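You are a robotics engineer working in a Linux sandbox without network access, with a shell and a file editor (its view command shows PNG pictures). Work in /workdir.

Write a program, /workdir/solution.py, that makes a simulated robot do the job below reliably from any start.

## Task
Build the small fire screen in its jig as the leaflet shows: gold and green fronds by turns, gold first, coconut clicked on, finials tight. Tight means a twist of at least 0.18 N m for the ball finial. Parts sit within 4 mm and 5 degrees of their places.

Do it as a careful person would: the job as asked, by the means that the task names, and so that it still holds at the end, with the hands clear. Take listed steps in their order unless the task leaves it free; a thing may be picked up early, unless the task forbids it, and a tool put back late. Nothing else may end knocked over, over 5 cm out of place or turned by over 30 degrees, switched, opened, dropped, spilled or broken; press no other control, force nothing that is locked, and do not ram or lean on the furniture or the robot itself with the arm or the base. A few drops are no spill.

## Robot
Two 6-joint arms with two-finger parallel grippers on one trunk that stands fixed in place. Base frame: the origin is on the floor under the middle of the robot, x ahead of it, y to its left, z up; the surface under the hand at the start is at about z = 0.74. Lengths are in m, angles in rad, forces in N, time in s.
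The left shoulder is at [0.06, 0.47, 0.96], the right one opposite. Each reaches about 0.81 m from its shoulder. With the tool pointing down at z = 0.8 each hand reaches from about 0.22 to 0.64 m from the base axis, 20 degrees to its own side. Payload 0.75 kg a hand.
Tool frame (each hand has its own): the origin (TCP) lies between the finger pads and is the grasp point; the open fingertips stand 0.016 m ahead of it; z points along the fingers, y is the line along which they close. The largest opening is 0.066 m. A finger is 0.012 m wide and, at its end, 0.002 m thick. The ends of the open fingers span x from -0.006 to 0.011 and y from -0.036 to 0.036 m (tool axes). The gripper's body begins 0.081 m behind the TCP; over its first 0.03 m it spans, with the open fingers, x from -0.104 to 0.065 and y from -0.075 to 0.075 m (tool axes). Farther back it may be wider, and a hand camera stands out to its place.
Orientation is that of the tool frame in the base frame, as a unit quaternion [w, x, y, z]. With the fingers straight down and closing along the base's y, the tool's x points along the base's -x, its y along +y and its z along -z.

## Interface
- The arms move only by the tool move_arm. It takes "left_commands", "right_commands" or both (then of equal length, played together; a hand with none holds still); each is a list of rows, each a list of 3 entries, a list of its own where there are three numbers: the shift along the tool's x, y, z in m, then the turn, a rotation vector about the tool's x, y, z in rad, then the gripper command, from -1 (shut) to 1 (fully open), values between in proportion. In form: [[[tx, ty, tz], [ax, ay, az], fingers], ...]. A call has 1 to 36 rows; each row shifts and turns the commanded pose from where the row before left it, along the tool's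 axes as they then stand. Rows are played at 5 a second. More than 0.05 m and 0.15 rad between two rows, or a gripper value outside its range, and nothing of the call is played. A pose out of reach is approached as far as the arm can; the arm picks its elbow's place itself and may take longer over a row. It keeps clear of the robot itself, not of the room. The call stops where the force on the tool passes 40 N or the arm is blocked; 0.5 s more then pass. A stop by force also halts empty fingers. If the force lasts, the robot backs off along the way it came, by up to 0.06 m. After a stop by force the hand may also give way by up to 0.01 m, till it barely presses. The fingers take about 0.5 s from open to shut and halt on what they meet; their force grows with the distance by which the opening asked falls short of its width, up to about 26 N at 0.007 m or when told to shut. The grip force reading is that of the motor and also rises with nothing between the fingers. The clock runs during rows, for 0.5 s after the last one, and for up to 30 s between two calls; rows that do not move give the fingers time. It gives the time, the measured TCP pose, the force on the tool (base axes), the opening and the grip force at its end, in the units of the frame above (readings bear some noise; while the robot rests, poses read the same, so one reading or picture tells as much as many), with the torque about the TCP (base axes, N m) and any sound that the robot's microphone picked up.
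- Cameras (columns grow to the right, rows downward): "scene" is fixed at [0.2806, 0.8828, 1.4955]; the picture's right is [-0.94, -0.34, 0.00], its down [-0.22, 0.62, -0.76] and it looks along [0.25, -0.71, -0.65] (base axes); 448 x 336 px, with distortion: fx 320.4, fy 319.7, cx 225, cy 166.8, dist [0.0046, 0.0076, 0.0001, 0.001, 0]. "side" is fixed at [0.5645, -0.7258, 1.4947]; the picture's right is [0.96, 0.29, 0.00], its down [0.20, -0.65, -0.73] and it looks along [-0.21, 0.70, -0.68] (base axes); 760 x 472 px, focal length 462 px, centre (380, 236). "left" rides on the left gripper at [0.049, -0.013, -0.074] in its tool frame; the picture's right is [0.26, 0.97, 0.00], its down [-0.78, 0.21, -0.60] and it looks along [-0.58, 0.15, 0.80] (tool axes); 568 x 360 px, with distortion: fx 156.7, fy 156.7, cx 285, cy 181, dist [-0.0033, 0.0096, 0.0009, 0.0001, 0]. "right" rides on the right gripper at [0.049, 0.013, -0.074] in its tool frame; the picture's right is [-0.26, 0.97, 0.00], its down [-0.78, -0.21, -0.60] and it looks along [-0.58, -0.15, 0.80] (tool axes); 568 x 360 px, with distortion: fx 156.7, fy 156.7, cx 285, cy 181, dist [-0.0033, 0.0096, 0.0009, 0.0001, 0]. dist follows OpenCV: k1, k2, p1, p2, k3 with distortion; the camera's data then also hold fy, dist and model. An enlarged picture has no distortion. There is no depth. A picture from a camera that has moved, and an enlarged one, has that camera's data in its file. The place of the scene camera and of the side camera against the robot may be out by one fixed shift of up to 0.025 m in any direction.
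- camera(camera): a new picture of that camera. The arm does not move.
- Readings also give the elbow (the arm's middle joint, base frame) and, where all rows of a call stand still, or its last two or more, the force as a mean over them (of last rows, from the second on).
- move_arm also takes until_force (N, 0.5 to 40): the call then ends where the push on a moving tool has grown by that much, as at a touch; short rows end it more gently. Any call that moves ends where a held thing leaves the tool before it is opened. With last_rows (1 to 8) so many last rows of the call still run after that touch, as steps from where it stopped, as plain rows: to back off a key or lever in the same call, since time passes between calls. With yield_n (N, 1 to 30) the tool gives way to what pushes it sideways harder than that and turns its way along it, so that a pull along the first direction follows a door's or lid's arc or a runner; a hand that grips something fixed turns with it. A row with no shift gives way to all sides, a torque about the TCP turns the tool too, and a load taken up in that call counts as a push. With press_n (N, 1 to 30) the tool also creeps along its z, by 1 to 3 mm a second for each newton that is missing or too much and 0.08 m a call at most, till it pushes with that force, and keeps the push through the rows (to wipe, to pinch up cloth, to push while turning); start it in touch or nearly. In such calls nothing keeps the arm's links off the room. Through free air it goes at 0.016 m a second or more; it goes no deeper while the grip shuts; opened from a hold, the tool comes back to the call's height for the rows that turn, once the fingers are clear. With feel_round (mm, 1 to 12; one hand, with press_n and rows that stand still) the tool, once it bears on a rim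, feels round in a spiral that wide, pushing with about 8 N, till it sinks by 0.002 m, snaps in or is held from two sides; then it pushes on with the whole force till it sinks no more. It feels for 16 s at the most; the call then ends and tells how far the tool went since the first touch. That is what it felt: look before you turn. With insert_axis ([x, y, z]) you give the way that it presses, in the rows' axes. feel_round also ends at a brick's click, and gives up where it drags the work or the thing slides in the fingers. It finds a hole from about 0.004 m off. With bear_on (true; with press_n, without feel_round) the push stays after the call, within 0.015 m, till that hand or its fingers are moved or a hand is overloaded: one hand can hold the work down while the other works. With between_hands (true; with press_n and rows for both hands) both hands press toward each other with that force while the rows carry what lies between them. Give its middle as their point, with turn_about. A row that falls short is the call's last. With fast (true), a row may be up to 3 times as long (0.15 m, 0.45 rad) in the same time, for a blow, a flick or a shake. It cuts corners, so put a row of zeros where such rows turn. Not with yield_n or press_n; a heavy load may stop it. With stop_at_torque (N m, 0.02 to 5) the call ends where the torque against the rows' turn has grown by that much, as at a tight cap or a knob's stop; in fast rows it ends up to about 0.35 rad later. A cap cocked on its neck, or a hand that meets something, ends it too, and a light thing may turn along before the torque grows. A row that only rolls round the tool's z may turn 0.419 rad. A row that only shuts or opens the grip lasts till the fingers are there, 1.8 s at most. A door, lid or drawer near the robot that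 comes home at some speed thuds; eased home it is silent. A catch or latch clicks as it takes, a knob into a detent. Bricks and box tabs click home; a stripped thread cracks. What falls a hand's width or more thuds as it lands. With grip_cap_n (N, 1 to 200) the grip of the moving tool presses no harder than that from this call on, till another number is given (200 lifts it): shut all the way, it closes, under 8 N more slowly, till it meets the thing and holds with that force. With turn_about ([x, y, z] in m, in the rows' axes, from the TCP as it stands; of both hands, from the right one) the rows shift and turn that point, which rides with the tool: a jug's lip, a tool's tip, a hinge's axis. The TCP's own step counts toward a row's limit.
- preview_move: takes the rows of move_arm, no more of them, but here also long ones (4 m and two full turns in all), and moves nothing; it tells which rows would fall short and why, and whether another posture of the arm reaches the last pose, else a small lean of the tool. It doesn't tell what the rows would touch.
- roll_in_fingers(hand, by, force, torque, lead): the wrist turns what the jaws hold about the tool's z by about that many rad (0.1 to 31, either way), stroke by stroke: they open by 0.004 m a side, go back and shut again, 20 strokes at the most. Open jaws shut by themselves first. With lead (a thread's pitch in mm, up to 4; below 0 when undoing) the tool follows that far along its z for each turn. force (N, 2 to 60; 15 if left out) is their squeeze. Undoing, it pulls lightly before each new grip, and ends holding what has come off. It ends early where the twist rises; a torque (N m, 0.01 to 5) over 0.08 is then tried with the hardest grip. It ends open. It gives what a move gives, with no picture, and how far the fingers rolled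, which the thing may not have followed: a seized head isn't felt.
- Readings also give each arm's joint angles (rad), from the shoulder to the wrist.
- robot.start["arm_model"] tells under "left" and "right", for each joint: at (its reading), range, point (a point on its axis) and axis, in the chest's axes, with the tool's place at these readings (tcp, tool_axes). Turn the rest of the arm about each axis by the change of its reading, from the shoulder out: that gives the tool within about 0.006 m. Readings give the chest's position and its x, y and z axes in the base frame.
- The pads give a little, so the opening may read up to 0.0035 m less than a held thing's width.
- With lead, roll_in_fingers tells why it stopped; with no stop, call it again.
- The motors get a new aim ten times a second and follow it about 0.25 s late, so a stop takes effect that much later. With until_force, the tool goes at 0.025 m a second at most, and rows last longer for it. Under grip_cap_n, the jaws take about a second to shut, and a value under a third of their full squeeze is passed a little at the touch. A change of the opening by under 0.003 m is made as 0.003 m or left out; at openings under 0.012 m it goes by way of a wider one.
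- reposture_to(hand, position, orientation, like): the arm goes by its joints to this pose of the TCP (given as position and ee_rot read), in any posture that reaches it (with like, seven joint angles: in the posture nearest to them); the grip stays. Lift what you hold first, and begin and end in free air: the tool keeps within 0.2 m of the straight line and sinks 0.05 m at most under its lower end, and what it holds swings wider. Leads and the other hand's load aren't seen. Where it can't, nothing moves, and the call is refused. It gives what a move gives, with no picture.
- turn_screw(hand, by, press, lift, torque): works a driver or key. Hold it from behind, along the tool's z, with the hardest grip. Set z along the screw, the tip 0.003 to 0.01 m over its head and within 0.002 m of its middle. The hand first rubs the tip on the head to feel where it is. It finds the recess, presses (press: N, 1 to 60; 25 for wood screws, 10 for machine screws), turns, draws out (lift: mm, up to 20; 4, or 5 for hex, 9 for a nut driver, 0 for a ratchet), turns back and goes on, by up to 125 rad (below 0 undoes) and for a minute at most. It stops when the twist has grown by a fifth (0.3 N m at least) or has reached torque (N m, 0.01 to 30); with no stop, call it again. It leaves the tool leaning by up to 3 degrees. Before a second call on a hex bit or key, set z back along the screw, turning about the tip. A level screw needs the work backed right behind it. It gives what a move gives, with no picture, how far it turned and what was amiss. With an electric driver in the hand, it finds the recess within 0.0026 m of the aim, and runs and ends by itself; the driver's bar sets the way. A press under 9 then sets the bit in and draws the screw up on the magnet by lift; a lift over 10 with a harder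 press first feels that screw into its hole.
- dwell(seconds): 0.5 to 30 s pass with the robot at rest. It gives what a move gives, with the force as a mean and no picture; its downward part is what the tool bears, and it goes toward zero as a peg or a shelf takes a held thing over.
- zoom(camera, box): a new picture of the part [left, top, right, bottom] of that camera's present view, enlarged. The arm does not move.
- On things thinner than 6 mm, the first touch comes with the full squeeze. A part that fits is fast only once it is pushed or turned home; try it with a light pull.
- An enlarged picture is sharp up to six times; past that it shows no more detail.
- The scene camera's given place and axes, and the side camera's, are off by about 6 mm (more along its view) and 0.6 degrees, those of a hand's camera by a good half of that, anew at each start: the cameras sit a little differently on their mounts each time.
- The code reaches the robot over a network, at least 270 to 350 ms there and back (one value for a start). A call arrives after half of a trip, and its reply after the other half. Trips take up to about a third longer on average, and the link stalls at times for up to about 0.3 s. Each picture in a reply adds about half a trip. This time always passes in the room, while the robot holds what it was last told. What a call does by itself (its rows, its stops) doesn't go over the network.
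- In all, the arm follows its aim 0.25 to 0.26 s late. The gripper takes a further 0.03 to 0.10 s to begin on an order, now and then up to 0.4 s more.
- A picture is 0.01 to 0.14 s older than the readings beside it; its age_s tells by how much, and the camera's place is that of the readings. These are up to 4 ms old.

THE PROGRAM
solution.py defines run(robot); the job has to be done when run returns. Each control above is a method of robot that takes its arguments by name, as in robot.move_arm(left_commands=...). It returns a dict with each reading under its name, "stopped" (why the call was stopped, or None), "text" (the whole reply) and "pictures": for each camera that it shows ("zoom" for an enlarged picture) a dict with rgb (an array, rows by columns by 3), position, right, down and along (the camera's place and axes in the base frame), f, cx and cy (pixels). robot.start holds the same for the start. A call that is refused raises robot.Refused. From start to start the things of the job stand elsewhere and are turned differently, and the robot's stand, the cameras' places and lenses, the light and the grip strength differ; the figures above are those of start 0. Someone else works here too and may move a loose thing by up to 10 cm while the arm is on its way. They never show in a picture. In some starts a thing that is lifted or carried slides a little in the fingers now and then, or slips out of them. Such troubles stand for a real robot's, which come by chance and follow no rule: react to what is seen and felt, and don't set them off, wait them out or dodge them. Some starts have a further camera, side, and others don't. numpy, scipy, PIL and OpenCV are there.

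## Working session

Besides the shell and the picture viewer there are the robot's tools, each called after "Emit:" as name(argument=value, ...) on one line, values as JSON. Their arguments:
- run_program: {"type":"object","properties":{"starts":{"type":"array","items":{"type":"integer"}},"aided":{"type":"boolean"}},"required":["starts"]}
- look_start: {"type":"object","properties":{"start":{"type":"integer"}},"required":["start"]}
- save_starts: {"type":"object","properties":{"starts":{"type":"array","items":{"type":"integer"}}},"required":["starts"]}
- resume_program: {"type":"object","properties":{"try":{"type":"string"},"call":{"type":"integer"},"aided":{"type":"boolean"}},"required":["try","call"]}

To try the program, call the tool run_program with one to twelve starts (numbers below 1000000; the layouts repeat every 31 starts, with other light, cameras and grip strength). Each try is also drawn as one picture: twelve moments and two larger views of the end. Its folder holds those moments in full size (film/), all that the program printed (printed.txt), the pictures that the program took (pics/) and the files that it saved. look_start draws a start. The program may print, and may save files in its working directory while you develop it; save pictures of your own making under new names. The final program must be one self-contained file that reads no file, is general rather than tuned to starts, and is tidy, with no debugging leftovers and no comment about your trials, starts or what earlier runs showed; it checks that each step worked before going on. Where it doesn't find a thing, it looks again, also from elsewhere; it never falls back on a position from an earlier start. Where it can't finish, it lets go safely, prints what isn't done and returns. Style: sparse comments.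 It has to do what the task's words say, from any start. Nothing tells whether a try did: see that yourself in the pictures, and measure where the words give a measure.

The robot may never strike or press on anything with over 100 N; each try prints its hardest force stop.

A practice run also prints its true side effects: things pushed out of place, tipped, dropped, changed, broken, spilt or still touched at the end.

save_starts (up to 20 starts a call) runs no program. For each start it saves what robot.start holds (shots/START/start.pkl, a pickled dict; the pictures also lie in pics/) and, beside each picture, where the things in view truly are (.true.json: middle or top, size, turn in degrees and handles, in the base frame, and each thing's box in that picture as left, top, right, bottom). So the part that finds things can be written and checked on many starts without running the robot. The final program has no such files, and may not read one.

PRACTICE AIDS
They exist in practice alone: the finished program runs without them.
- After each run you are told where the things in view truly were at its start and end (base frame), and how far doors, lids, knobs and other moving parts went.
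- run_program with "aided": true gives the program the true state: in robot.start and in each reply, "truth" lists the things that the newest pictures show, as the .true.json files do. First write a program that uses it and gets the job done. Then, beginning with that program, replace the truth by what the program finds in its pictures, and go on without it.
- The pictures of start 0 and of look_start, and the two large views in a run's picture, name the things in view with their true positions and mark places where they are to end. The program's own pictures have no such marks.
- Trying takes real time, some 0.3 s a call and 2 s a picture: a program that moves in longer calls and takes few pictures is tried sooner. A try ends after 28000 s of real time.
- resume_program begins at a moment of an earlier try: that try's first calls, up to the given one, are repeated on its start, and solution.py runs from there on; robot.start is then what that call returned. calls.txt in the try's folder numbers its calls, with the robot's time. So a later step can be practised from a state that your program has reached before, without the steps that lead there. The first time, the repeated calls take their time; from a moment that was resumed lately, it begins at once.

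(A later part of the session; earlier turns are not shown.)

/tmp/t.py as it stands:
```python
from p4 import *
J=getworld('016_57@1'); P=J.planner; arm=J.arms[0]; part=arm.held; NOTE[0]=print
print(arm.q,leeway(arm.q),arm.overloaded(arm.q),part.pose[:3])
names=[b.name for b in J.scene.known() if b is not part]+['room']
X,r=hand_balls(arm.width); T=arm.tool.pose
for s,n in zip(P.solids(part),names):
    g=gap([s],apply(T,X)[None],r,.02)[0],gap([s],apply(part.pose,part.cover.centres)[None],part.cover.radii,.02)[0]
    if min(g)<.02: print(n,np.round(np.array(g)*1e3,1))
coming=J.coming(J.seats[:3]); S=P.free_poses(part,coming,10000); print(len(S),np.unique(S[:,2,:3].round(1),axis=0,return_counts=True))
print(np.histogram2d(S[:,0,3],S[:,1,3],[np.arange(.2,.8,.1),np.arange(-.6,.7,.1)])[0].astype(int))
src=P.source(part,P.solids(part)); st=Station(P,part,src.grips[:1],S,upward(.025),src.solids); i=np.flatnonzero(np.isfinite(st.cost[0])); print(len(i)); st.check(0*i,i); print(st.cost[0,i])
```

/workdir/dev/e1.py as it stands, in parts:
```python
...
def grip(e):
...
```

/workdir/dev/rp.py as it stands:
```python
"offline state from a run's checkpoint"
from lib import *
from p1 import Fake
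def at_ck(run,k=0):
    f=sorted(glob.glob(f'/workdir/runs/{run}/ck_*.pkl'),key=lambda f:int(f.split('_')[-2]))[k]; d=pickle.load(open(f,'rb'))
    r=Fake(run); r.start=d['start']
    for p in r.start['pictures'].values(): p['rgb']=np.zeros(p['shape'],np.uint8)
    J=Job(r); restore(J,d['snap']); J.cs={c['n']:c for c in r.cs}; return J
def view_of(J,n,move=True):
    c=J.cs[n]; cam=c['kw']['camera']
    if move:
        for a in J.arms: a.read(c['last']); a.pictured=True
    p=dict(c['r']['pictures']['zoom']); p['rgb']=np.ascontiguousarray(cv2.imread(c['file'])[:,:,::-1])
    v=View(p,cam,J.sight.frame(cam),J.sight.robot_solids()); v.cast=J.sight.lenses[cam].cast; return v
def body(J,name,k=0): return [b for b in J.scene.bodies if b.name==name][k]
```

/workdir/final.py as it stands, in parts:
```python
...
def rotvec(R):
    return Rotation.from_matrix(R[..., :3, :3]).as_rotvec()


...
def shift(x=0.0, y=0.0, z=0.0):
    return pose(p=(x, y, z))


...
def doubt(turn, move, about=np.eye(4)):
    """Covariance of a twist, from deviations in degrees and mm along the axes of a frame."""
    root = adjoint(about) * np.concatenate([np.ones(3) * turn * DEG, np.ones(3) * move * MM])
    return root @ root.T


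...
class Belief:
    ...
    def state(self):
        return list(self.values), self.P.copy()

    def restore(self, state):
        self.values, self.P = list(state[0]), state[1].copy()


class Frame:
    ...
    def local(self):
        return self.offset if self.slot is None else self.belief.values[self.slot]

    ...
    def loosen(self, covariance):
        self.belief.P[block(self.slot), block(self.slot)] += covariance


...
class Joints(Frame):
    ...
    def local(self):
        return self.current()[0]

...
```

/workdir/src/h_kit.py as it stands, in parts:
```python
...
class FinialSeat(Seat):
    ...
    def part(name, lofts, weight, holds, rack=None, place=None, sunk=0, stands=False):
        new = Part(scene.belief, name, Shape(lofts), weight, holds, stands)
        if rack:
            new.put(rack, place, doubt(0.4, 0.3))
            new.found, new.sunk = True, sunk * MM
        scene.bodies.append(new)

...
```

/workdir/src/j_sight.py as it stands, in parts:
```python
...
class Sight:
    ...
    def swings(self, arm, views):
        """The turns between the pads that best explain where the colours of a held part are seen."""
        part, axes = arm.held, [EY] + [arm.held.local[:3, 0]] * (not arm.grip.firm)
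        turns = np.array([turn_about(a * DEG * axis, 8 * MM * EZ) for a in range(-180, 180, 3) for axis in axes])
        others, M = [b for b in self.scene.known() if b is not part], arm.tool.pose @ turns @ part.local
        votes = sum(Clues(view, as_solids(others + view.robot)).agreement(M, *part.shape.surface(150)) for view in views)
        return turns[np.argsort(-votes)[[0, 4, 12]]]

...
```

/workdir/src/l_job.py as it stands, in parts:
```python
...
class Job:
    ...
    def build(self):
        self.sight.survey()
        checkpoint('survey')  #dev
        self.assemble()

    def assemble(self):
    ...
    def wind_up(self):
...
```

View /workdir/v/a.png

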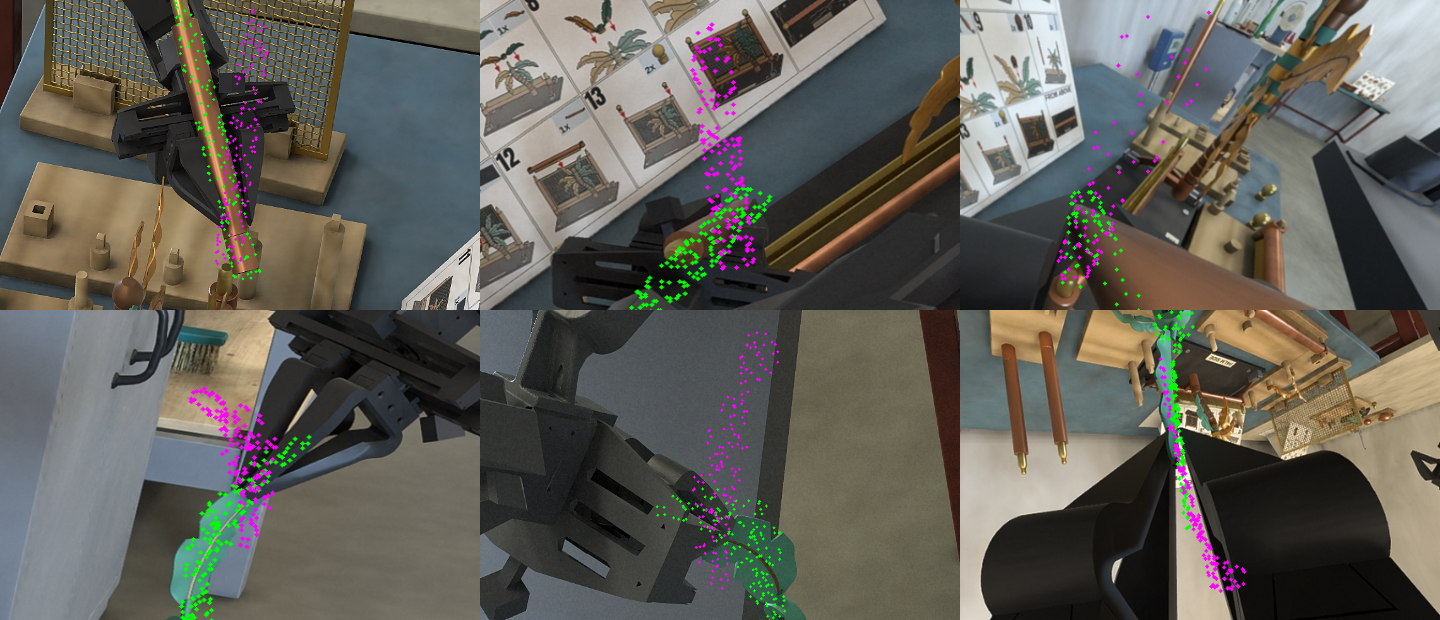

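```bash
cd /workdir && cat src/j_sight.py && cat dev/cfg.py
```

```text
# ---------------------------------------------------------------- looking

class Sight:
    """Takes pictures and keeps the scene in step with them."""

    def __init__(self, robot, scene, motion):
        self.robot, self.scene, self.motion, self.arms = robot, scene, motion, motion.arms
        self.lenses, self.hands, self.doubted = {}, {arm.name: arm for arm in self.arms}, set()
        for name, picture in robot.start['pictures'].items():
            slot = None if name in self.hands else scene.belief.add(camera_pose(picture), doubt(0.6, 14))
            self.lenses[name] = View(picture, name, Frame(scene.belief, None, slot), [])

    def frame(self, camera):
        return self.hands[camera].camera if camera in self.hands else self.lenses[camera].frame

    def robot_solids(self):
        return [solid for arm in self.arms for solid in arm.solids]

    def picture(self, camera, X=None):
        """A picture, enlarged to frame the points X if they are given."""
        lens, frame = self.lenses[camera], self.frame(camera)
        uv = np.array([(0, 0), lens.size]) if X is None else np.clip(lens.project(apply(inv(frame.pose), X)), 0, lens.size)
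        half = np.clip((np.ptp(uv, axis=0) / lens.size).max() / 2, 1 / 12, 1 / 2) * lens.size
        middle = np.clip((uv.min(0) + uv.max(0)) / 2, half, lens.size - half)
        reply = self.robot.zoom(camera=camera, box=[int(round(v)) for v in (*(middle - half), *(middle + half))])
        view = View(reply['pictures']['zoom'], camera, frame, self.robot_solids())
        view.cast = lens.cast
        for arm in self.arms:
            arm.pictured = True
        return view

    def visible(self, camera, body):
        """The share of a body that nothing else hides from a camera."""
        lens, C, X = self.lenses[camera], self.frame(camera).pose, apply(body.pose, body.dots)
        others = as_solids([b for b in self.scene.known() if b is not body] + self.robot_solids())
        clear = first_hits(others, C[:3, 3], unit(X - C[:3, 3]))[0] > norm(X - C[:3, 3])
        return np.mean(clear & lens.inside(lens.project(apply(inv(C), X))))

    def best_cameras(self, body):
        """The cameras that see a body, each next one adding the most to those before it."""
        gains, known, order = {}, 0.03 * np.eye(3), []
        for camera, lens in self.lenses.items():
            share, line = self.visible(camera, body), body.middle - self.frame(camera).pose[:3, 3]
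            if share > 0.15:
                gains[camera] = share ** 2 * (np.eye(3) - np.outer(unit(line), unit(line))) / (1 + 400 * norm(line) / lens.f)
        while gains:
            order.append(max(gains, key=lambda c: np.linalg.det(known + gains[c])))
            known = known + gains.pop(order[-1])
        return order

    def close_ups(self, cameras, X, margin):
        X = (X[:, None] + margin * np.concatenate([np.eye(3), -np.eye(3)])).reshape(-1, 3)
        return [self.picture(camera, X) for camera in cameras]

    def swings(self, arm, views):
        """The turns between the pads that best explain where the colours of a held part are seen."""
        part, axes = arm.held, [EY] + [arm.held.local[:3, 0]] * (not arm.grip.firm)
        turns = np.array([turn_about(a * DEG * axis, 8 * MM * EZ) for a in range(-180, 180, 3) for axis in axes])
        others, M = [b for b in self.scene.known() if b is not part], arm.tool.pose @ turns @ part.local
        votes = sum(Clues(view, as_solids(others + view.robot)).agreement(M, *part.shape.surface(150)) for view in views)
        return turns[np.argsort(-votes)[[0, 4, 12]]]

    def check(self, part, slack, count=2, hosts=(), around=(), starts=(np.eye(4),)):
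        """Measures a part anew, which may have shifted by slack (degrees, mm); false if it is not seen there."""
        scene, bodies, cameras, views = self.scene, [part], self.best_cameras(part), []
        X = np.concatenate([apply(M, part.dots) for M in (part.pose, *around)])
        if isinstance(part.parent, Body):
            hosts = [*hosts, part.parent]
        elif not hosts:
            fixtures = [b for b in scene.known() if not isinstance(b, Part)]
            hosts = sorted(fixtures, key=lambda b: norm(b.middle - part.middle))[:2]
        for host in hosts:
            while isinstance(host, Body) and host not in bodies:
                host.loosen(host.wobble)
                bodies, host = bodies + [host], host.parent
        bodies += [f for arm in self.arms for f in arm.fingers if norm(arm.tool.pose[:3, 3] - part.middle) < 0.2]
        state, trials = scene.belief.state(), []

        def attempt(start, *widths):
            scene.belief.restore(state)
            scene.belief.values[part.slot] = start @ part.local
            for k in widths:
                part.loosen(k ** 2 * doubt(*slack, shift(*part.balance)))
                matches = scene.fit(views, bodies, 24 * k)
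            show(scene, views, part, matches, state)  #dev
            share, length = matches[part]
            trials.append((share * (length > 80), scene.belief.state(), matches))
            return trials[-1][0] > 0.7

        views += self.close_ups(cameras[:count], X, 0.015)
        if not max(attempt(start, 1) for start in starts):
            views += self.close_ups(cameras[count:], X, 0.03)
            trials.clear()
            any(attempt(np.eye(4), *widths) for widths in ((1,), (4, 1)))
        for arm in self.arms:
            if arm.held is part and max(trial[0] for trial in trials) < 0.62:
                scene.belief.restore(state)
                tip = arm.tool.pose[:3, 3]
                views[:] = self.areas([tip], 1.2 * norm(apply(part.pose, part.dots) - tip).max())
                any(attempt(turn, 4, 1) for turn in self.swings(arm, views))
        share, outcome, matches = max(trials, key=lambda trial: trial[0])
        scene.belief.restore(outcome if share > 0.55 else state)
        self.cast_doubt({b: m for b, m in matches.items() if b is not part})
        return share > 0.55

    def cast_doubt(self, matches):
        self.doubted |= {b for b, (share, length) in matches.items()
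                         if isinstance(b, Body) and b.name not in ('jig', 'easel') and share < 0.42 and length > 300}

    def inspect(self, parts):
        """Looks over the whole of what is built."""
        X = np.concatenate([apply(part.pose, part.dots) for part in parts])
        for part in parts:
            part.loosen(9 * part.wobble)
        matches = self.scene.fit(self.close_ups(self.lenses, X, 0.02), [self.scene.jig, *parts])
        note('inspect', [round(float(m[0]), 2) for m in matches.values()])  #dev
        self.cast_doubt(matches)

    def tour(self, offset):
        """Pictures of the whole table from the hands' lookouts, shifted sideways by offset, and from the fixed cameras."""
        views = []
        for poses in zip(*[lookouts(arm.side) for arm in self.arms]):
            self.motion.sweep([arm.solve(shift(y=arm.side * offset) @ T, 1) for arm, T in zip(self.arms, poses)])
            views += [self.picture(camera) for camera in self.hands]
        return views + [self.picture(camera) for camera in self.lenses if camera not in self.hands]

    def search(self, body, clues):
        """Looks closely at the places where the clues suggest that a loose thing lies."""
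        scene, body.found = self.scene, False
        for M, _ in scene.guesses(body, clues):
            body.put(scene.ground, M, 0)
            views = self.close_ups(self.best_cameras(body)[:3], body.middle[None], body.shape.reach + 0.03)
            if views:
                scene.find(body, scene.clues(views), 0.65, 150, [M])
            if body.found:
                for c in clues:
                    c.add(as_solids([body]))
                return

    def areas(self, spots, radius):
        """Enlarged pictures of these stretches of the table, from each camera that faces them."""
        return [view for spot in spots for camera, lens in self.lenses.items()
                if lens.inside(lens.project(apply(inv(self.frame(camera).pose), spot)))
                for view in self.close_ups([camera], spot + radius * np.array([EX, EY, -EX, -EY]), 0.03)]

    def relocate(self, rack):
        """Finds a rack that may have been shifted."""
        state, rack.found = self.scene.belief.state(), False
        self.search(rack, self.scene.clues(self.areas([np.append(rack.middle[:2], TABLE_Z)], 0.26)))
        if not rack.found:
            self.scene.belief.restore(state)
        rack.found = True

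    def hunt(self, part, likely=()):
        """Seeks a lost part at the likely spots, then all over the table, then from other sides."""
        scene, part.found = self.scene, False
        table = apply(scene.jig.pose, [(x, y, 0) for x in (-0.17, 0.07) for y in (-0.5, -0.25, 0, 0.25, 0.5)])
        for stage in range(0 if likely else 1, 4):
            for arm in self.arms:
                if stage < 2 or arm.held:
                    self.motion.park(arm)
                else:
                    self.motion.travel(arm, lookouts(arm.side)[stage - 2])
            self.search(part, scene.clues(self.areas(table if stage else likely, max(0.14, part.shape.reach + 0.05))))
            if part.found:
                return
        raise Lost(f'the {part.name} cannot be found')

    def calibrate(self, views):
        """Takes each camera's colour cast from the table, and the hands' cameras' mounts from the fingers."""
        for camera, lens in self.lenses.items():
            own = [view for view in views if view.camera == camera]
            lens.cast = colour_cast(np.concatenate([table_pixels(view) for view in own]))
            for view in own:
                view.cast = lens.cast
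            for view in own[:3] if camera in self.hands else ():
                self.scene.fit([view], [f for f in view.robot if f.parent is view.frame.parent and f.shape in FINGERS])

    def find_fixtures(self):
        """Tours the table till jig and racks are found; returns the last tour's clues."""
        scene = self.scene
        fixtures = [b for b in scene.bodies if not isinstance(b, Part)]
        for offset in (0, 0.03, -0.03):
            views = self.tour(offset)
            self.calibrate(views)
            scene.register(views, fixtures[:2])
            clues = scene.clues(views)
            for body in fixtures:
                if not body.found:
                    scene.find(body, clues, 0.35 if body.name == 'easel' else 0.55, 500)
            if all(body.found or body.name == 'easel' for body in fixtures):
                break
        if not scene.jig.found:
            raise Lost('the jig cannot be found')
        return clues

    def survey(self):
        """Calibrates cameras and arms, and finds everything on the table."""
        scene = self.scene
        self.motion.sweep([arm.q - (0, 0.25, 0, 0, 0, 0) for arm in self.arms], 1)
        clues = self.find_fixtures()
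        state = scene.belief.state()
        matches = scene.fit([c.view for c in clues], scene.known(), shrink=0.1)
        scene.belief.restore(state)
        note('survey', {b.name: round(float(m[0]), 2) for b, m in matches.items()})  #dev
        parts = [b for b in scene.bodies if isinstance(b, Part)]
        for part in parts:
            part.found = part.known and matches[part][0] > 0.3
        for part in parts:
            if not part.found:
                self.search(part, clues)
        for part in parts:
            if not part.found:
                with suppress(Lost):
                    self.hunt(part)
def go(J,r,ck):
    step=J.step; once=[]
    def step2(seat):
        if seat.name=='plain rail' and not once and not J.sight.doubted and r.num%2:
            once.append(1); straighten_panel(J)
        step(seat)
    J.step=step2
    try: J.assemble() if J.scene.jig.found else J.build()
    except Trouble as t:
        r.log('TROUBLE',t)
        if 3<J.seats.index(J.next_seat())<13:
            r.log('SKIP',J.next_seat().name); J.wind_up(); J.seats=[s for k,s in enumerate(J.seats) if s.part or k>12]
            try: J.assemble()
            except Trouble as t: r.log('TROUBLE',t)
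    J.wind_up(); r.log('END',[s.name for s in J.seats if not s.part][:1])
```

```bash
cd /workdir && cat dev/t.py | head -60; cat dev/kin; cat dev/main.py
```

```text
from rp import *
ims=[]
for run,k,ns in (('018_start131',-1,(579,580,581)),('018_start145',15,(369,370,371))):
    J=at_ck(run,k); arm=next(a for a in J.arms if a.held); part=arm.held
    J.scene.belief.values[part.slot]=inv(arm.grip.pose)
    views=[view_of(J,n) for n in ns]
    A=np.arange(-180,180,10); turns=np.array([turn_about(a*DEG*EY,8*MM*EZ) for a in A]); M=arm.tool.pose@turns@part.local
    others=[b for b in J.scene.known() if b is not part]
    for v in views: print(v.camera,(100*Clues(v,as_solids(others+v.robot)).agreement(M,*part.shape.surface(150))).astype(int).tolist())
    t=J.sight.swings(arm,views); print(np.round(rotvec(t)/DEG)[:,1])
    for v in views:
        im=v.rgb[:,:,::-1].copy()
        for T,col in ((t[0],(0,255,0)),(np.eye(4),(255,0,255))):
            for u in v.project(apply(inv(v.frame.pose)@arm.tool.pose@T@part.local,part.shape.surface(150)[0])): cv2.circle(im,tuple(int(x) for x in np.clip(u,-9999,9999)),2,col,-1)
        ims.append(cv2.resize(im,(480,310)))
cv2.imwrite('../v/a.png',np.vstack([np.hstack(ims[:3]),np.hstack(ims[3:])]))
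#!/bin/bash
cd /workdir/dev; python p5.py ${A:-31 32 33 34 35 36} "$@" > /tmp/o1 2>&1 & python p5.py ${B:-37 38 39 40 41 42} "$@" >/tmp/o2 2>&1; wait; cat /tmp/o1 /tmp/o2 | tail -30
from lib import *
from rec import Rec
import traceback
def run(robot):
    r=Rec(robot); NOTE[0]=r.log; cnt=[0]
    def name(): cnt[0]+=1; return f'look_{r.n:04d}_{cnt[0]}.jpg'
    SHOW[0]=name
    cfg={}; exec(open('/workdir/dev/cfg.py').read(),globals(),cfg)
    here=os.path.basename(os.getcwd()); key=lambda d:np.round(np.concatenate([d['left_joint angles'],d['right_joint angles']]),3)
    if r.start['time_s']>0:
        fs=glob.glob(f'/workdir/runs/*_start{r.num}*/ck_*.pkl'); f=min(sorted(fs)[::-1],key=lambda f:round(abs(float(f.split('_')[-1][:-4])-r.start['time_s']),1))
        d=pickle.load(open(f,'rb')); r.log('resume',f,r.start['time_s']); r.start=d['start']; r.n=d['n']
        for p in r.start['pictures'].values(): p['rgb']=np.zeros(p['shape'],np.uint8)
        J=Job(r); restore(J,d['snap'])
    else: J=Job(r)
    start={k:v for k,v in r.start.items() if k!='pictures'}; start['pictures']={c:{**{k:v for k,v in p.items() if k!='rgb'},'shape':p['rgb'].shape} for c,p in r.start['pictures'].items()}
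    def ck(label):
        if r.lastname in('zoom','camera'): J.motion.call(r.dwell,seconds=.5)
        pickle.dump(dict(start=start,n=r.n,snap=snapshot(J)),open(f'ck_{r.n}_{r.time:.1f}.pkl','wb')); r.log('=====' if label else '--',label,'call',r.n)
    import lib; lib.checkpoint=ck; lib.REC=r
    try: cfg['go'](J,r,ck)
    except Exception: r.log('CRASH',traceback.format_exc()[-900:])
```

```bash
cd /workdir && grep -n "\.check(" src/*.py | cut -c1-170; cat dev/rp.py; grep -n "def fit" -A32 src/f_scene.py | head -70
```

```text
src/g_plan.py:179:            self.check(g[new], i[new])
src/g_plan.py:299:            settled = middle.check(g, i) & middle.check(h + len(a), i) & ~doubtful[g[0], h[0]]
src/g_plan.py:369:            if source.check(*source.best(g)) & goal.check(g, i):
src/l_job.py:35:        part.found = self.sight.check(part, *arguments)
src/l_job.py:95:            part.found = self.sight.check(part, (3, 2), 2, hosts)
src/l_job.py:147:            part.found = part.known and self.sight.check(part, (3, 2), 3)
src/l_job.py:162:                body.found = self.sight.check(body, (2, 2), 3)
"offline state from a run's checkpoint"
from lib import *
from p1 import Fake
def at_ck(run,k=0):
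    f=sorted(glob.glob(f'/workdir/runs/{run}/ck_*.pkl'),key=lambda f:int(f.split('_')[-2]))[k]; d=pickle.load(open(f,'rb'))
    r=Fake(run); r.start=d['start']
    for p in r.start['pictures'].values(): p['rgb']=np.zeros(p['shape'],np.uint8)
    J=Job(r); restore(J,d['snap']); J.cs={c['n']:c for c in r.cs}; return J
def view_of(J,n,move=True):
    c=J.cs[n]; cam=c['kw']['camera']
    if move:
        for a in J.arms: a.read(c['last']); a.pictured=True
    p=dict(c['r']['pictures']['zoom']); p['rgb']=np.ascontiguousarray(cv2.imread(c['file'])[:,:,::-1])
    v=View(p,cam,J.sight.frame(cam),J.sight.robot_solids()); v.cast=J.sight.lenses[cam].cast; return v
def body(J,name,k=0): return [b for b in J.scene.bodies if b.name==name][k]
184:    def fit(self, views, bodies, tries=24, shrink=1.0):
185-        """Aligns the bodies' edges with the pictures; tells the share of each outline that was found, and its length."""
186-        belief, start, modes = self.belief, self.belief.values, None
187-        widest, matches = np.inf, {b: (0.0, 0.0) for b in bodies}
188-        while widest > 6:
189-            seen = [(view, *e) for view in views for e in self.edges(view, bodies)]
190-            if not seen:
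191-                belief.values = start
192-                return matches
193-            if modes is None:
194-                modes = belief.modes(np.concatenate([rates for *_, rates in seen]))
195-                z = np.zeros(modes.shape[1])
196-            widest = 0
197-            for view, _, p, rates in seen:
198-                p.J = p.rate @ (rates @ modes)
199-                reach = 2.5 * shrink * np.percentile(norm(p.J), 80)
200-                p.offset, p.score, p.noise = edge_candidates(view, p, np.hypot(reach, 3 + 2 * np.median(p.noise)))
201-                widest = max(widest, reach)
202-            p = Rows.join([p for _, _, p, _ in seen])
203-            data = p.J, p.offset + (p.J @ z)[:, None], p.score, p.weight, p.noise
204-            if shrink == 1:
205-                z = search(*data, self.rng, tries)
206-            z, H, like = climb(*data, z[None], [min(0.04, 0.25 * shrink) * k * norm(p.J) for k in (2, 1, 0.5, 0)])
207-            belief.nudge(start, modes @ z)
208-            shrink /= 4
209-        belief.P += modes @ (np.linalg.inv(H) - np.eye(len(z))) @ modes.T
210-        for k, body in enumerate(bodies):
211-            rim = (p.solid == k) & p.rim
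212-            if rim.any():
213-                matches[body] = np.average(like[rim] > 0.1, weights=p.span[rim]), p.span[rim].sum()
214-        self.last = seen, like  #dev
215-        return matches
216-
```

```bash
cd /workdir && cat src/l_job.py
```

```text
# ---------------------------------------------------------------- the job

ATTEMPTS = 18
ELBOW_ROOM = Shape([rod(OTHER, 170, 0, 300)])


class Job:
    def __init__(self, robot):
        self.scene = Scene()
        self.arms = [Arm(self.scene.belief, name, robot.start) for name in ('left', 'right')]
        stock(self.scene)
        self.seats, self.planner = leaflet(self.scene.jig), Planner(self.scene, self.arms)
        self.motion = Motion(robot, self.planner)
        self.sight, self.jig_clear = Sight(robot, self.scene, self.motion), False

    def holder(self, part):
        return next((arm for arm in self.arms if arm.held is part), None)

    def other(self, arm):
        return self.arms[1 - self.arms.index(arm)]

    def seat(self, name):
        return next(seat for seat in self.seats if seat.name == name)

    def loose(self, name=None):
        fitted = [seat.part for seat in self.seats]
        return [b for b in self.scene.bodies if isinstance(b, Part) and b not in fitted and name in (None, b.name)]

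    def coming(self, seats):
        """The solids that will fill these seats."""
        shapes = {b.name: b.shape for b in self.scene.bodies}
        return [(shapes[seat.name], seat.pose(), 0) for seat in seats if not seat.part]

    def require(self, part, *arguments):
        part.found = self.sight.check(part, *arguments)
        if not part.found:
            self.sight.doubted |= {part} - set(self.loose())
            raise Trouble(f'the {part.name} is not where it was expected')

    def reach_for(self, part, leg):
        arm, motion, G, planned = leg.arm, self.motion, leg.grip.pose, part.pose
        opening = self.planner.opening(part, planned @ G, leg.grip.width)
        motion.travel(arm, planned @ G @ shift(z=-BACK_OFF), leg.q_from[4], opening)
        self.require(part, (1.5, 1.5))
        T = part.pose @ G
        distance, angle = apart(planned @ G, T)
        if distance > 6 * MM or angle > 8 * DEG:
            raise Trouble(f'the {part.name} has moved')
        motion.glide(arm, [T @ shift(z=-0.75 * BACK_OFF), T @ shift(z=-3 * MM), T])
        if apart(arm.tool.pose, T)[0] > 6 * MM + 2 * self.planner.daring:
            self.back_out(part, leg, f'the hand is blocked at the {part.name}')
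        motion.home_in(arm, lambda: T)
        if not leg.grip.firm:
            motion.glide(arm, [shift(z=-6 * MM) @ T])  # till the fingertips touch what the part lies on

    def back_out(self, part, leg, reason):
        self.motion.glide(leg.arm, [leg.arm.tool.pose @ shift(z=-BACK_OFF)])
        part.shunned.append(leg.grip.pose)
        raise Trouble(reason)

    def take(self, part, leg, lifting):
        arm, motion, grip = leg.arm, self.motion, leg.grip
        other, host, place = self.other(arm), part.parent, part.local
        handed = other.held is part
        if not handed:
            motion.park(other)
        self.reach_for(part, leg)
        gentle = part.cocks and isinstance(host, Body) and lifting and grip.width > 0.02
        motion.set_fingers(arm, 0, 8 if gentle else FULL_GRIP)
        note('grip', part.name, round(arm.width * 1e3, 1), round(grip.width * 1e3, 1))  #dev
        least, most = (grip.width - 4.5 * MM, grip.width + 2.5 * MM) if grip.firm else (3 * MM, grip.width + 5 * MM)
        if not least < arm.width < most:
            motion.set_fingers(arm, opening_for(max(arm.width, grip.width)))
            self.back_out(part, leg, f'the fingers missed the {part.name}')
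        part.attach(arm.tool, doubt(1, 1, grip.pose))
        if handed:
            self.let_go(other, part)
        arm.held, arm.grip = part, grip
        if lifting and not handed:
            self.lift(part, leg, host, place)
        if gentle:
            motion.set_fingers(arm, 0)
        motion.park(other)

    def lift(self, part, leg, host, place):
        """Draws a part clear of its host, and puts it back if it does not come free."""
        arm, T, hosts = leg.arm, leg.arm.tool.pose, [host] * isinstance(host, Body)
        start = pose(rz(yaw_of(part.pose)), part.pose[:3, 3]) if hosts and part.cocks else part.pose
        part.last_rest = (host, place) if hosts else None
        for way in (leg.way_out, shift(z=6 * MM) @ leg.way_out[-1:]):
            poses = way @ start @ inv(part.local)
            self.motion.glide(arm, poses, 0.005 if hosts else 0.008, push=2 * len(hosts))
            if part.cocks and arm.tool.pose[2, 3] < poses[-1, 2, 3] - 3 * MM:
                self.sight.doubted.update(hosts)  # the hand sags under the weight of the rack
            part.found = self.sight.check(part, (3, 2), 2, hosts)
            if host in self.sight.doubted:
                break
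            if not part.found:
                raise Trouble(f'the {part.name} is not seen in the fingers')
            if gap(as_solids(hosts), apply(part.pose, part.shape.corners)[None], 0, 0.01)[0] > 3 * MM:
                return
        self.motion.glide(arm, [T], 0.005)
        part.put(host, place, doubt(1, 0.7))
        part.shunned.append(leg.grip.pose)
        self.let_go(arm, part)
        raise Trouble(f'the {part.name} sticks to the {host.name}')

    def let_go(self, arm, part):
        arm.held = None
        self.motion.set_fingers(arm, self.planner.opening(part, arm.tool.pose, arm.grip.width))
        self.motion.glide(arm, [arm.tool.pose @ shift(z=-BACK_OFF)])

    def lay_down(self, part, leg):
        arm, motion = leg.arm, self.motion
        motion.travel(arm, leg.way_in[-1] @ leg.target @ inv(part.local), leg.q_to[4])
        self.require(part, (1.5, 1))
        T = leg.target @ inv(part.local)
        motion.glide(arm, [shift(z=8 * MM) @ T, shift(z=-MM) @ T], 0.005)
        part.attach(self.scene.ground, doubt(4, 3, shift(*part.balance)))
        part.laying_cost += 3
        self.let_go(arm, part)
        self.require(part, (2, 2))

    def carry(self, part, seat, legs):
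        begun = seat is not None and seat.bears(part)
        for leg in legs:
            if leg.arm.held is not part:
                self.take(part, leg, not begun)
            if leg.kind == 'lay down':
                return self.lay_down(part, leg)
            if leg.kind == 'hand over':
                self.motion.travel(leg.arm, leg.target @ inv(part.local), leg.q_to[4])
            if leg.kind == 'fit':
                FITTINGS.get(seat.name, Fitting)(self, seat, leg).run(begun)
                seat.part = part

    def regain(self, part):
        """Looks for a part in the fingers or on its last host, then anywhere."""
        last = part.middle
        if part.parent is self.scene.ground and part.last_rest:
            part.put(*part.last_rest, doubt(1, 1))
        if self.holder(part) or isinstance(part.parent, Body):
            for arm in self.arms:
                with suppress(Trouble):
                    self.motion.park(arm)
            part.found = True
            part.found = part.known and self.sight.check(part, (3, 2), 3)
        if not part.found and self.holder(part):
            raise Trouble(f'the {part.name} is not seen in the fingers')
        if not part.found and part.parent in self.sight.doubted:
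            raise Trouble(f'the {part.parent.name} has been shifted')
        if not part.found:
            self.sight.hunt(part, [np.append(last[:2], TABLE_Z)] * bool(in_workspace(last)))

    def review(self):
        """Looks again at the racks and fitted parts that a picture has cast doubt on."""
        for body in [b for b in self.scene.bodies if b in self.sight.doubted]:
            seat = next((s for s in self.seats if s.part is body), None)
            self.motion.park(*self.arms)
            note('review', body.name)  #dev
            if isinstance(body, Part):
                body.found = self.sight.check(body, (2, 2), 3)
            else:
                self.sight.relocate(body)
            if seat and not (body.found and seat.fits(body.pose)):
                seat.part = None
        self.sight.doubted.clear()

    def dare_more(self):
        self.planner.daring = min(self.planner.daring + MM, 3 * MM)

    def set_aside(self, part, coming):
        legs = self.planner.aside(part, coming)
        if not legs:
            self.dare_more()
            raise Trouble(f'no grip moves the {part.name} aside')
        self.carry(part, None, legs)

    def clear_jig(self):
        """Lays the trunk aside if feet and rail would cover it."""
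        seat, coming = self.seats[3], self.coming(self.seats[:3])
        trunk = next(b for b in self.scene.bodies if b.name == seat.name)
        if not trunk.known:
            self.regain(trunk)
        clear = 0 if self.holder(trunk) else gap(coming, apply(trunk.pose, trunk.dots)[None], 0, 0.06)[0]
        self.jig_clear = clear > 0.05 or clear > 8 * MM and self.planner.legs(trunk, seat, coming)[0] < 14
        if not self.jig_clear:
            self.set_aside(trunk, coming)

    def unblock(self, part, seat):
        """Moves a loose neighbour that keeps the hands from a part."""
        def distance(other):
            return norm((other.middle - part.middle)[:2])
        near = [b for b in self.loose() if b is not part and b.known and b.laying_cost < np.inf and distance(b) < 0.17]
        near.sort(key=distance)
        for k, other in enumerate(near[:4]):
            if self.planner.legs(part, seat, going=near[:k + 1])[1]:
                self.planner.daring = 0.0
                return self.set_aside(other, [(ELBOW_ROOM, shift(*part.middle[:2], TABLE_Z), 0), *self.coming(self.seats)])

    def fill(self, seat):
        """Plans and carries out the way of the part that is easiest to bring to a seat."""
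        parts = self.loose(seat.name)
        for arm in self.arms:
            if arm.held and arm.held not in parts:
                self.set_aside(arm.held, self.coming(self.seats))
        parts = [b for b in parts if self.holder(b)] or [b for b in parts if seat.bears(b)] or parts
        for part in parts:
            if not part.known:
                self.regain(part)
        _, legs, part = min([(*self.planner.legs(part, seat), part) for part in parts], key=lambda plan: plan[0])
        if not legs and self.planner.daring > 1.5 * MM and not self.holder(part):
            self.unblock(part, seat)
        if not legs or legs[-1].kind == 'keep':
            self.dare_more()
        if not legs:
            raise Trouble(f'no grip brings the {seat.name} to its place')
        self.carry(part, seat, legs)

    def next_seat(self):
        return next((seat for seat in self.seats if not seat.part), None)

    def step(self, seat):
        if self.sight.doubted:
            self.review()
        elif not self.jig_clear:
            self.clear_jig()
        else:
            if seat.name == 'plain rail' and panel_lean(self) > 6 * MM:
                rock_panel(self, 1, 2 * MM)
            self.fill(seat)
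            if not self.next_seat():
                self.motion.park(*self.arms)
                self.sight.inspect([s.part for s in self.seats])
                self.review()

    def build(self):
        self.sight.survey()
        checkpoint('survey')  #dev
        self.assemble()

    def assemble(self):
        attempts = Counter()
        while seat := self.next_seat():
            stage = seat, self.jig_clear
            attempts[stage] += 1
            if attempts[stage] == 1:
                self.planner.daring = 0.0
            try:
                self.step(seat)
            except Trouble as trouble:
                note('TROUBLE', trouble)  #dev
                print(trouble)
                attempts[stage] += trouble.setback
            checkpoint(seat.name if seat.part else '')  #dev
            if attempts[stage] >= ATTEMPTS and not seat.part:
                raise Trouble(f'giving up on the {seat.name}')

    def put_away(self, arm):
        """Lays down what a hand holds; if no good spot is found, it is lowered till it touches."""
        part = arm.held
        part.laying_cost, part.found = 0, True
        with suppress(Trouble):
            self.set_aside(part, [])
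        if arm.held:
            height = apply(part.pose, part.shape.corners)[:, 2].min() - TABLE_Z
            with suppress(Trouble):
                self.motion.glide(arm, [shift(z=-height) @ arm.tool.pose], 0.005, until_force=12)
            part.attach(self.scene.ground, 0)
            self.let_go(arm, part)

    def wind_up(self):
        for arm in self.arms:
            with suppress(Trouble):
                if arm.held:
                    self.put_away(arm)
            with suppress(Trouble):
                self.motion.park(arm)
        missing = [seat.name for seat in self.seats if not seat.part]
        print('Not done: ' + ', '.join(missing) if missing else 'The fire screen is built.')


def run(robot):
    job = Job(robot)
    try:
        job.build()
    except Trouble as trouble:
        print(trouble)
    job.wind_up()
```

```bash
cd /workdir/dev && rm -f ../v/* && cat > t.py <<'E'
from rp import *
import time
ims=[]
for run,k,ns in (('018_start131',-1,(579,580,581)),('018_start145',15,(369,370,371))):
    J=at_ck(run,k); arm=next(a for a in J.arms if a.held); part=arm.held
    J.scene.belief.values[part.slot]=inv(arm.grip.pose)
    views=[view_of(J,n) for n in ns]; sc=J.scene; state=sc.belief.state(); L=part.local
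    for slack,widths in (((3,2),(4,1)),((1.5,1),(4,1)),((2,2),(4,1))):
      for turn in J.sight.swings(arm,views):
        sc.belief.restore(state); sc.belief.values[part.slot]=turn@L; t=time.time()
        for w in widths:
            part.loosen(w**2*doubt(*slack,shift(*part.balance))); m=sc.fit(views,[part,*arm.fingers],24*w)
        D=part.local@inv(L)
        print(run,slack,np.round(rotvec(turn)/DEG),np.round(m[part],2),np.round(rotvec(D)/DEG),np.round(D[:3,3]*1e3),round(time.time()-t,1))
      sc.belief.restore(state)
E
python t.py
```

```text
018_start131 (3, 2) [ 0. 60.  0.] [   0.48 1387.79] [-0. 43.  8.] [-4.  1.  2.] 0.2
018_start131 (3, 2) [ 0. 72.  0.] [  0.66 338.59] [-3. 62.  3.] [-16.  -4.  -7.] 0.2
018_start131 (3, 2) [ 0. 84.  0.] [  0.41 386.3 ] [  1.  73. -10.] [-13.  -1.  -3.] 0.2
018_start131 (1.5, 1) [ 0. 60.  0.] [  0.65 327.31] [-5. 60.  5.] [-15.  -4.  -6.] 0.1
018_start131 (1.5, 1) [ 0. 72.  0.] [  0.66 349.68] [ 5. 62. -7.] [-16.  -3.  -7.] 0.1
018_start131 (1.5, 1) [ 0. 84.  0.] [  0.41 401.5 ] [-8. 76.  2.] [-14.  -2.  -2.] 0.1
018_start131 (2, 2) [ 0. 60.  0.] [  0.68 349.57] [ 6. 62. -8.] [-16.  -3.  -7.] 0.1
018_start131 (2, 2) [ 0. 72.  0.] [  0.67 327.29] [-6. 62.  6.] [-16.  -4.  -7.] 0.1
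018_start131 (2, 2) [ 0. 84.  0.] [  0.41 390.39] [-8. 73.  3.] [-12.  -2.  -3.] 0.1
018_start145 (3, 2) [  0. 126.   0.] [   0.8  1428.92] [  0. 122.  -1.] [ 4. -0. 26.] 0.2
018_start145 (3, 2) [ -0. -90.  -0.] [   0.29 1619.56] [  7. -91.   2.] [18. -1.  8.] 0.2
018_start145 (3, 2) [  0. -72.   0.] [   0.31 1084.09] [ -1. -55. -13.] [10.  0. 14.] 0.2
018_start145 (1.5, 1) [  0. 126.   0.] [   0.8  1385.09] [  0. 122.  -1.] [ 4. -0. 26.] 0.1
018_start145 (1.5, 1) [ -0. -90.  -0.] [   0.28 1301.85] [  7. -86.  -6.] [19. -1.  7.] 0.2
018_start145 (1.5, 1) [  0. -72.   0.] [  0.44 930.09] [  5. -63.  -9.] [12. -3.  9.] 0.1
018_start145 (2, 2) [  0. 126.   0.] [   0.77 1375.03] [  0. 122.  -1.] [ 5. -0. 27.] 0.1
018_start145 (2, 2) [ -0. -90.  -0.] [  0.38 645.92] [ -2. -72. -15.] [20.  1. -5.] 0.2
018_start145 (2, 2) [  0. -72.   0.] [  0.37 978.26] [  5. -68. -13.] [12. -3. 14.] 0.2
```

```bash
cd /workdir && cat > dev/cfg.py <<'E'
def go(J,r,ck):
    try: J.assemble() if J.scene.jig.found else J.build()
    except Trouble as t: r.log('TROUBLE',t)
    J.wind_up(); r.log('END',[s.name for s in J.seats if not s.part][:1])
E
time dev/kin 2>&1 | cut -c1-200
```

```text
31 [0.54 0.12] argr:R>LkR(14s) rigr:R>LkR(11s) plra:1.7 ('l', [0.24, -0.2, -0.95], [88.0, 191.0]) 0.4 ('l', [1.0, 0.01, 0.0], [124.0, 160.0]) L sim 1233 cpu 79
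32 [0.59 0.02] argo:!no grip brings arching gold !L>RkLkR(22s) rigo:L>RkL(10s) upgo:L>RkL(11s) plra:4.9 ('l', [0.45, -0.38, -0.81], [87.0, 190.0]) 0.4 ('l', [0.99, -0.0, -0.1], [117.0, 160.0]) L sim 1
33 [0.54 0.01] rigo:L>RkLkR(18s) upgo:L>RkL(10s) plra:3.0 ('l', [0.47, -0.17, -0.87], [89.0, 192.0]) 0.5 ('l', [0.99, 0.0, -0.1], [123.0, 160.0]) L sim 1243 cpu 82
34 [0.53 0.1 ] plra:1.7 ('l', [0.31, -0.26, -0.91], [58.0, 191.0]) 0.4 ('l', [1.0, 0.0, 0.0], [116.0, 160.0]) L(8s) sim 1143 cpu 64
35 [0.59 0.05] argo:L>RkL(10s) argr:R>LkR(11s) rigo:L>RkL(12s) upgo:L>RkL(13s) plra:3.3 ('l', [0.38, -0.33, -0.87], [87.0, 190.0]) 0.4 ('l', [0.99, -0.02, -0.1], [120.0, 163.0]) L sim 1384 cpu 89
36 [0.54 0.11] plra:1.9 ('l', [0.24, -0.2, -0.95], [93.0, 190.0]) 0.5 ('l', [0.98, 0.0, -0.21], [120.0, 163.0]) L sim 1133 cpu 52
37 [0.54 0.12] plra:1.7 ('l', [0.24, -0.2, -0.95], [88.0, 191.0]) 0.4 ('l', [0.99, 0.0, -0.1], [124.0, 160.0]) L(8s) sim 1169 cpu 56
38 [0.54 0.16] plra:1.3 ('l', [0.2, -0.07, -0.98], [87.0, 190.0]) 0.4 ('l', [0.99, 0.0, -0.1], [117.0, 160.0]) L sim 1174 cpu 51
39 [0.54 0.11] cl:L_(9s) fo:R_L>R argr:R>LkR(12s) plra:1.6 ('l', [0.23, -0.2, -0.95], [93.0, 190.0]) 0.5 ('l', [0.95, -0.02, -0.31], [124.0, 160.0]) L(9s) sim 1310 cpu 82
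40 [0.54 0.22] drgr:R>LkR(9s) plra:1.2 ('l', [0.16, -0.13, -0.98], [87.0, 190.0]) 0.4 ('l', [1.0, 0.01, 0.0], [124.0, 160.0]) L sim 1177 cpu 59
41 [0.58 0.11] cl:L_(12s) fo:R_R>LkR argr:R>LkR(12s) rigo:L>RkL(12s) upgr:R>LkR(11s) plra:2.7 ('l', [0.38, -0.32, -0.87], [58.0, 192.0]) 0.4 ('l', [1.0, 0.01, 0.0], [116.0, 160.0]) L sim 1393 cpu 94
42 [0.54 0.11] argr:R>LkR(11s) plra:1.7 ('l', [0.24, -0.2, -0.95], [87.0, 190.0]) 0.4 ('l', [0.99, 0.01, -0.1], [123.0, 160.0]) L sim 1189 cpu 63
real	7m40.053s
user	13m7.813s
sys	0m28.970s
```

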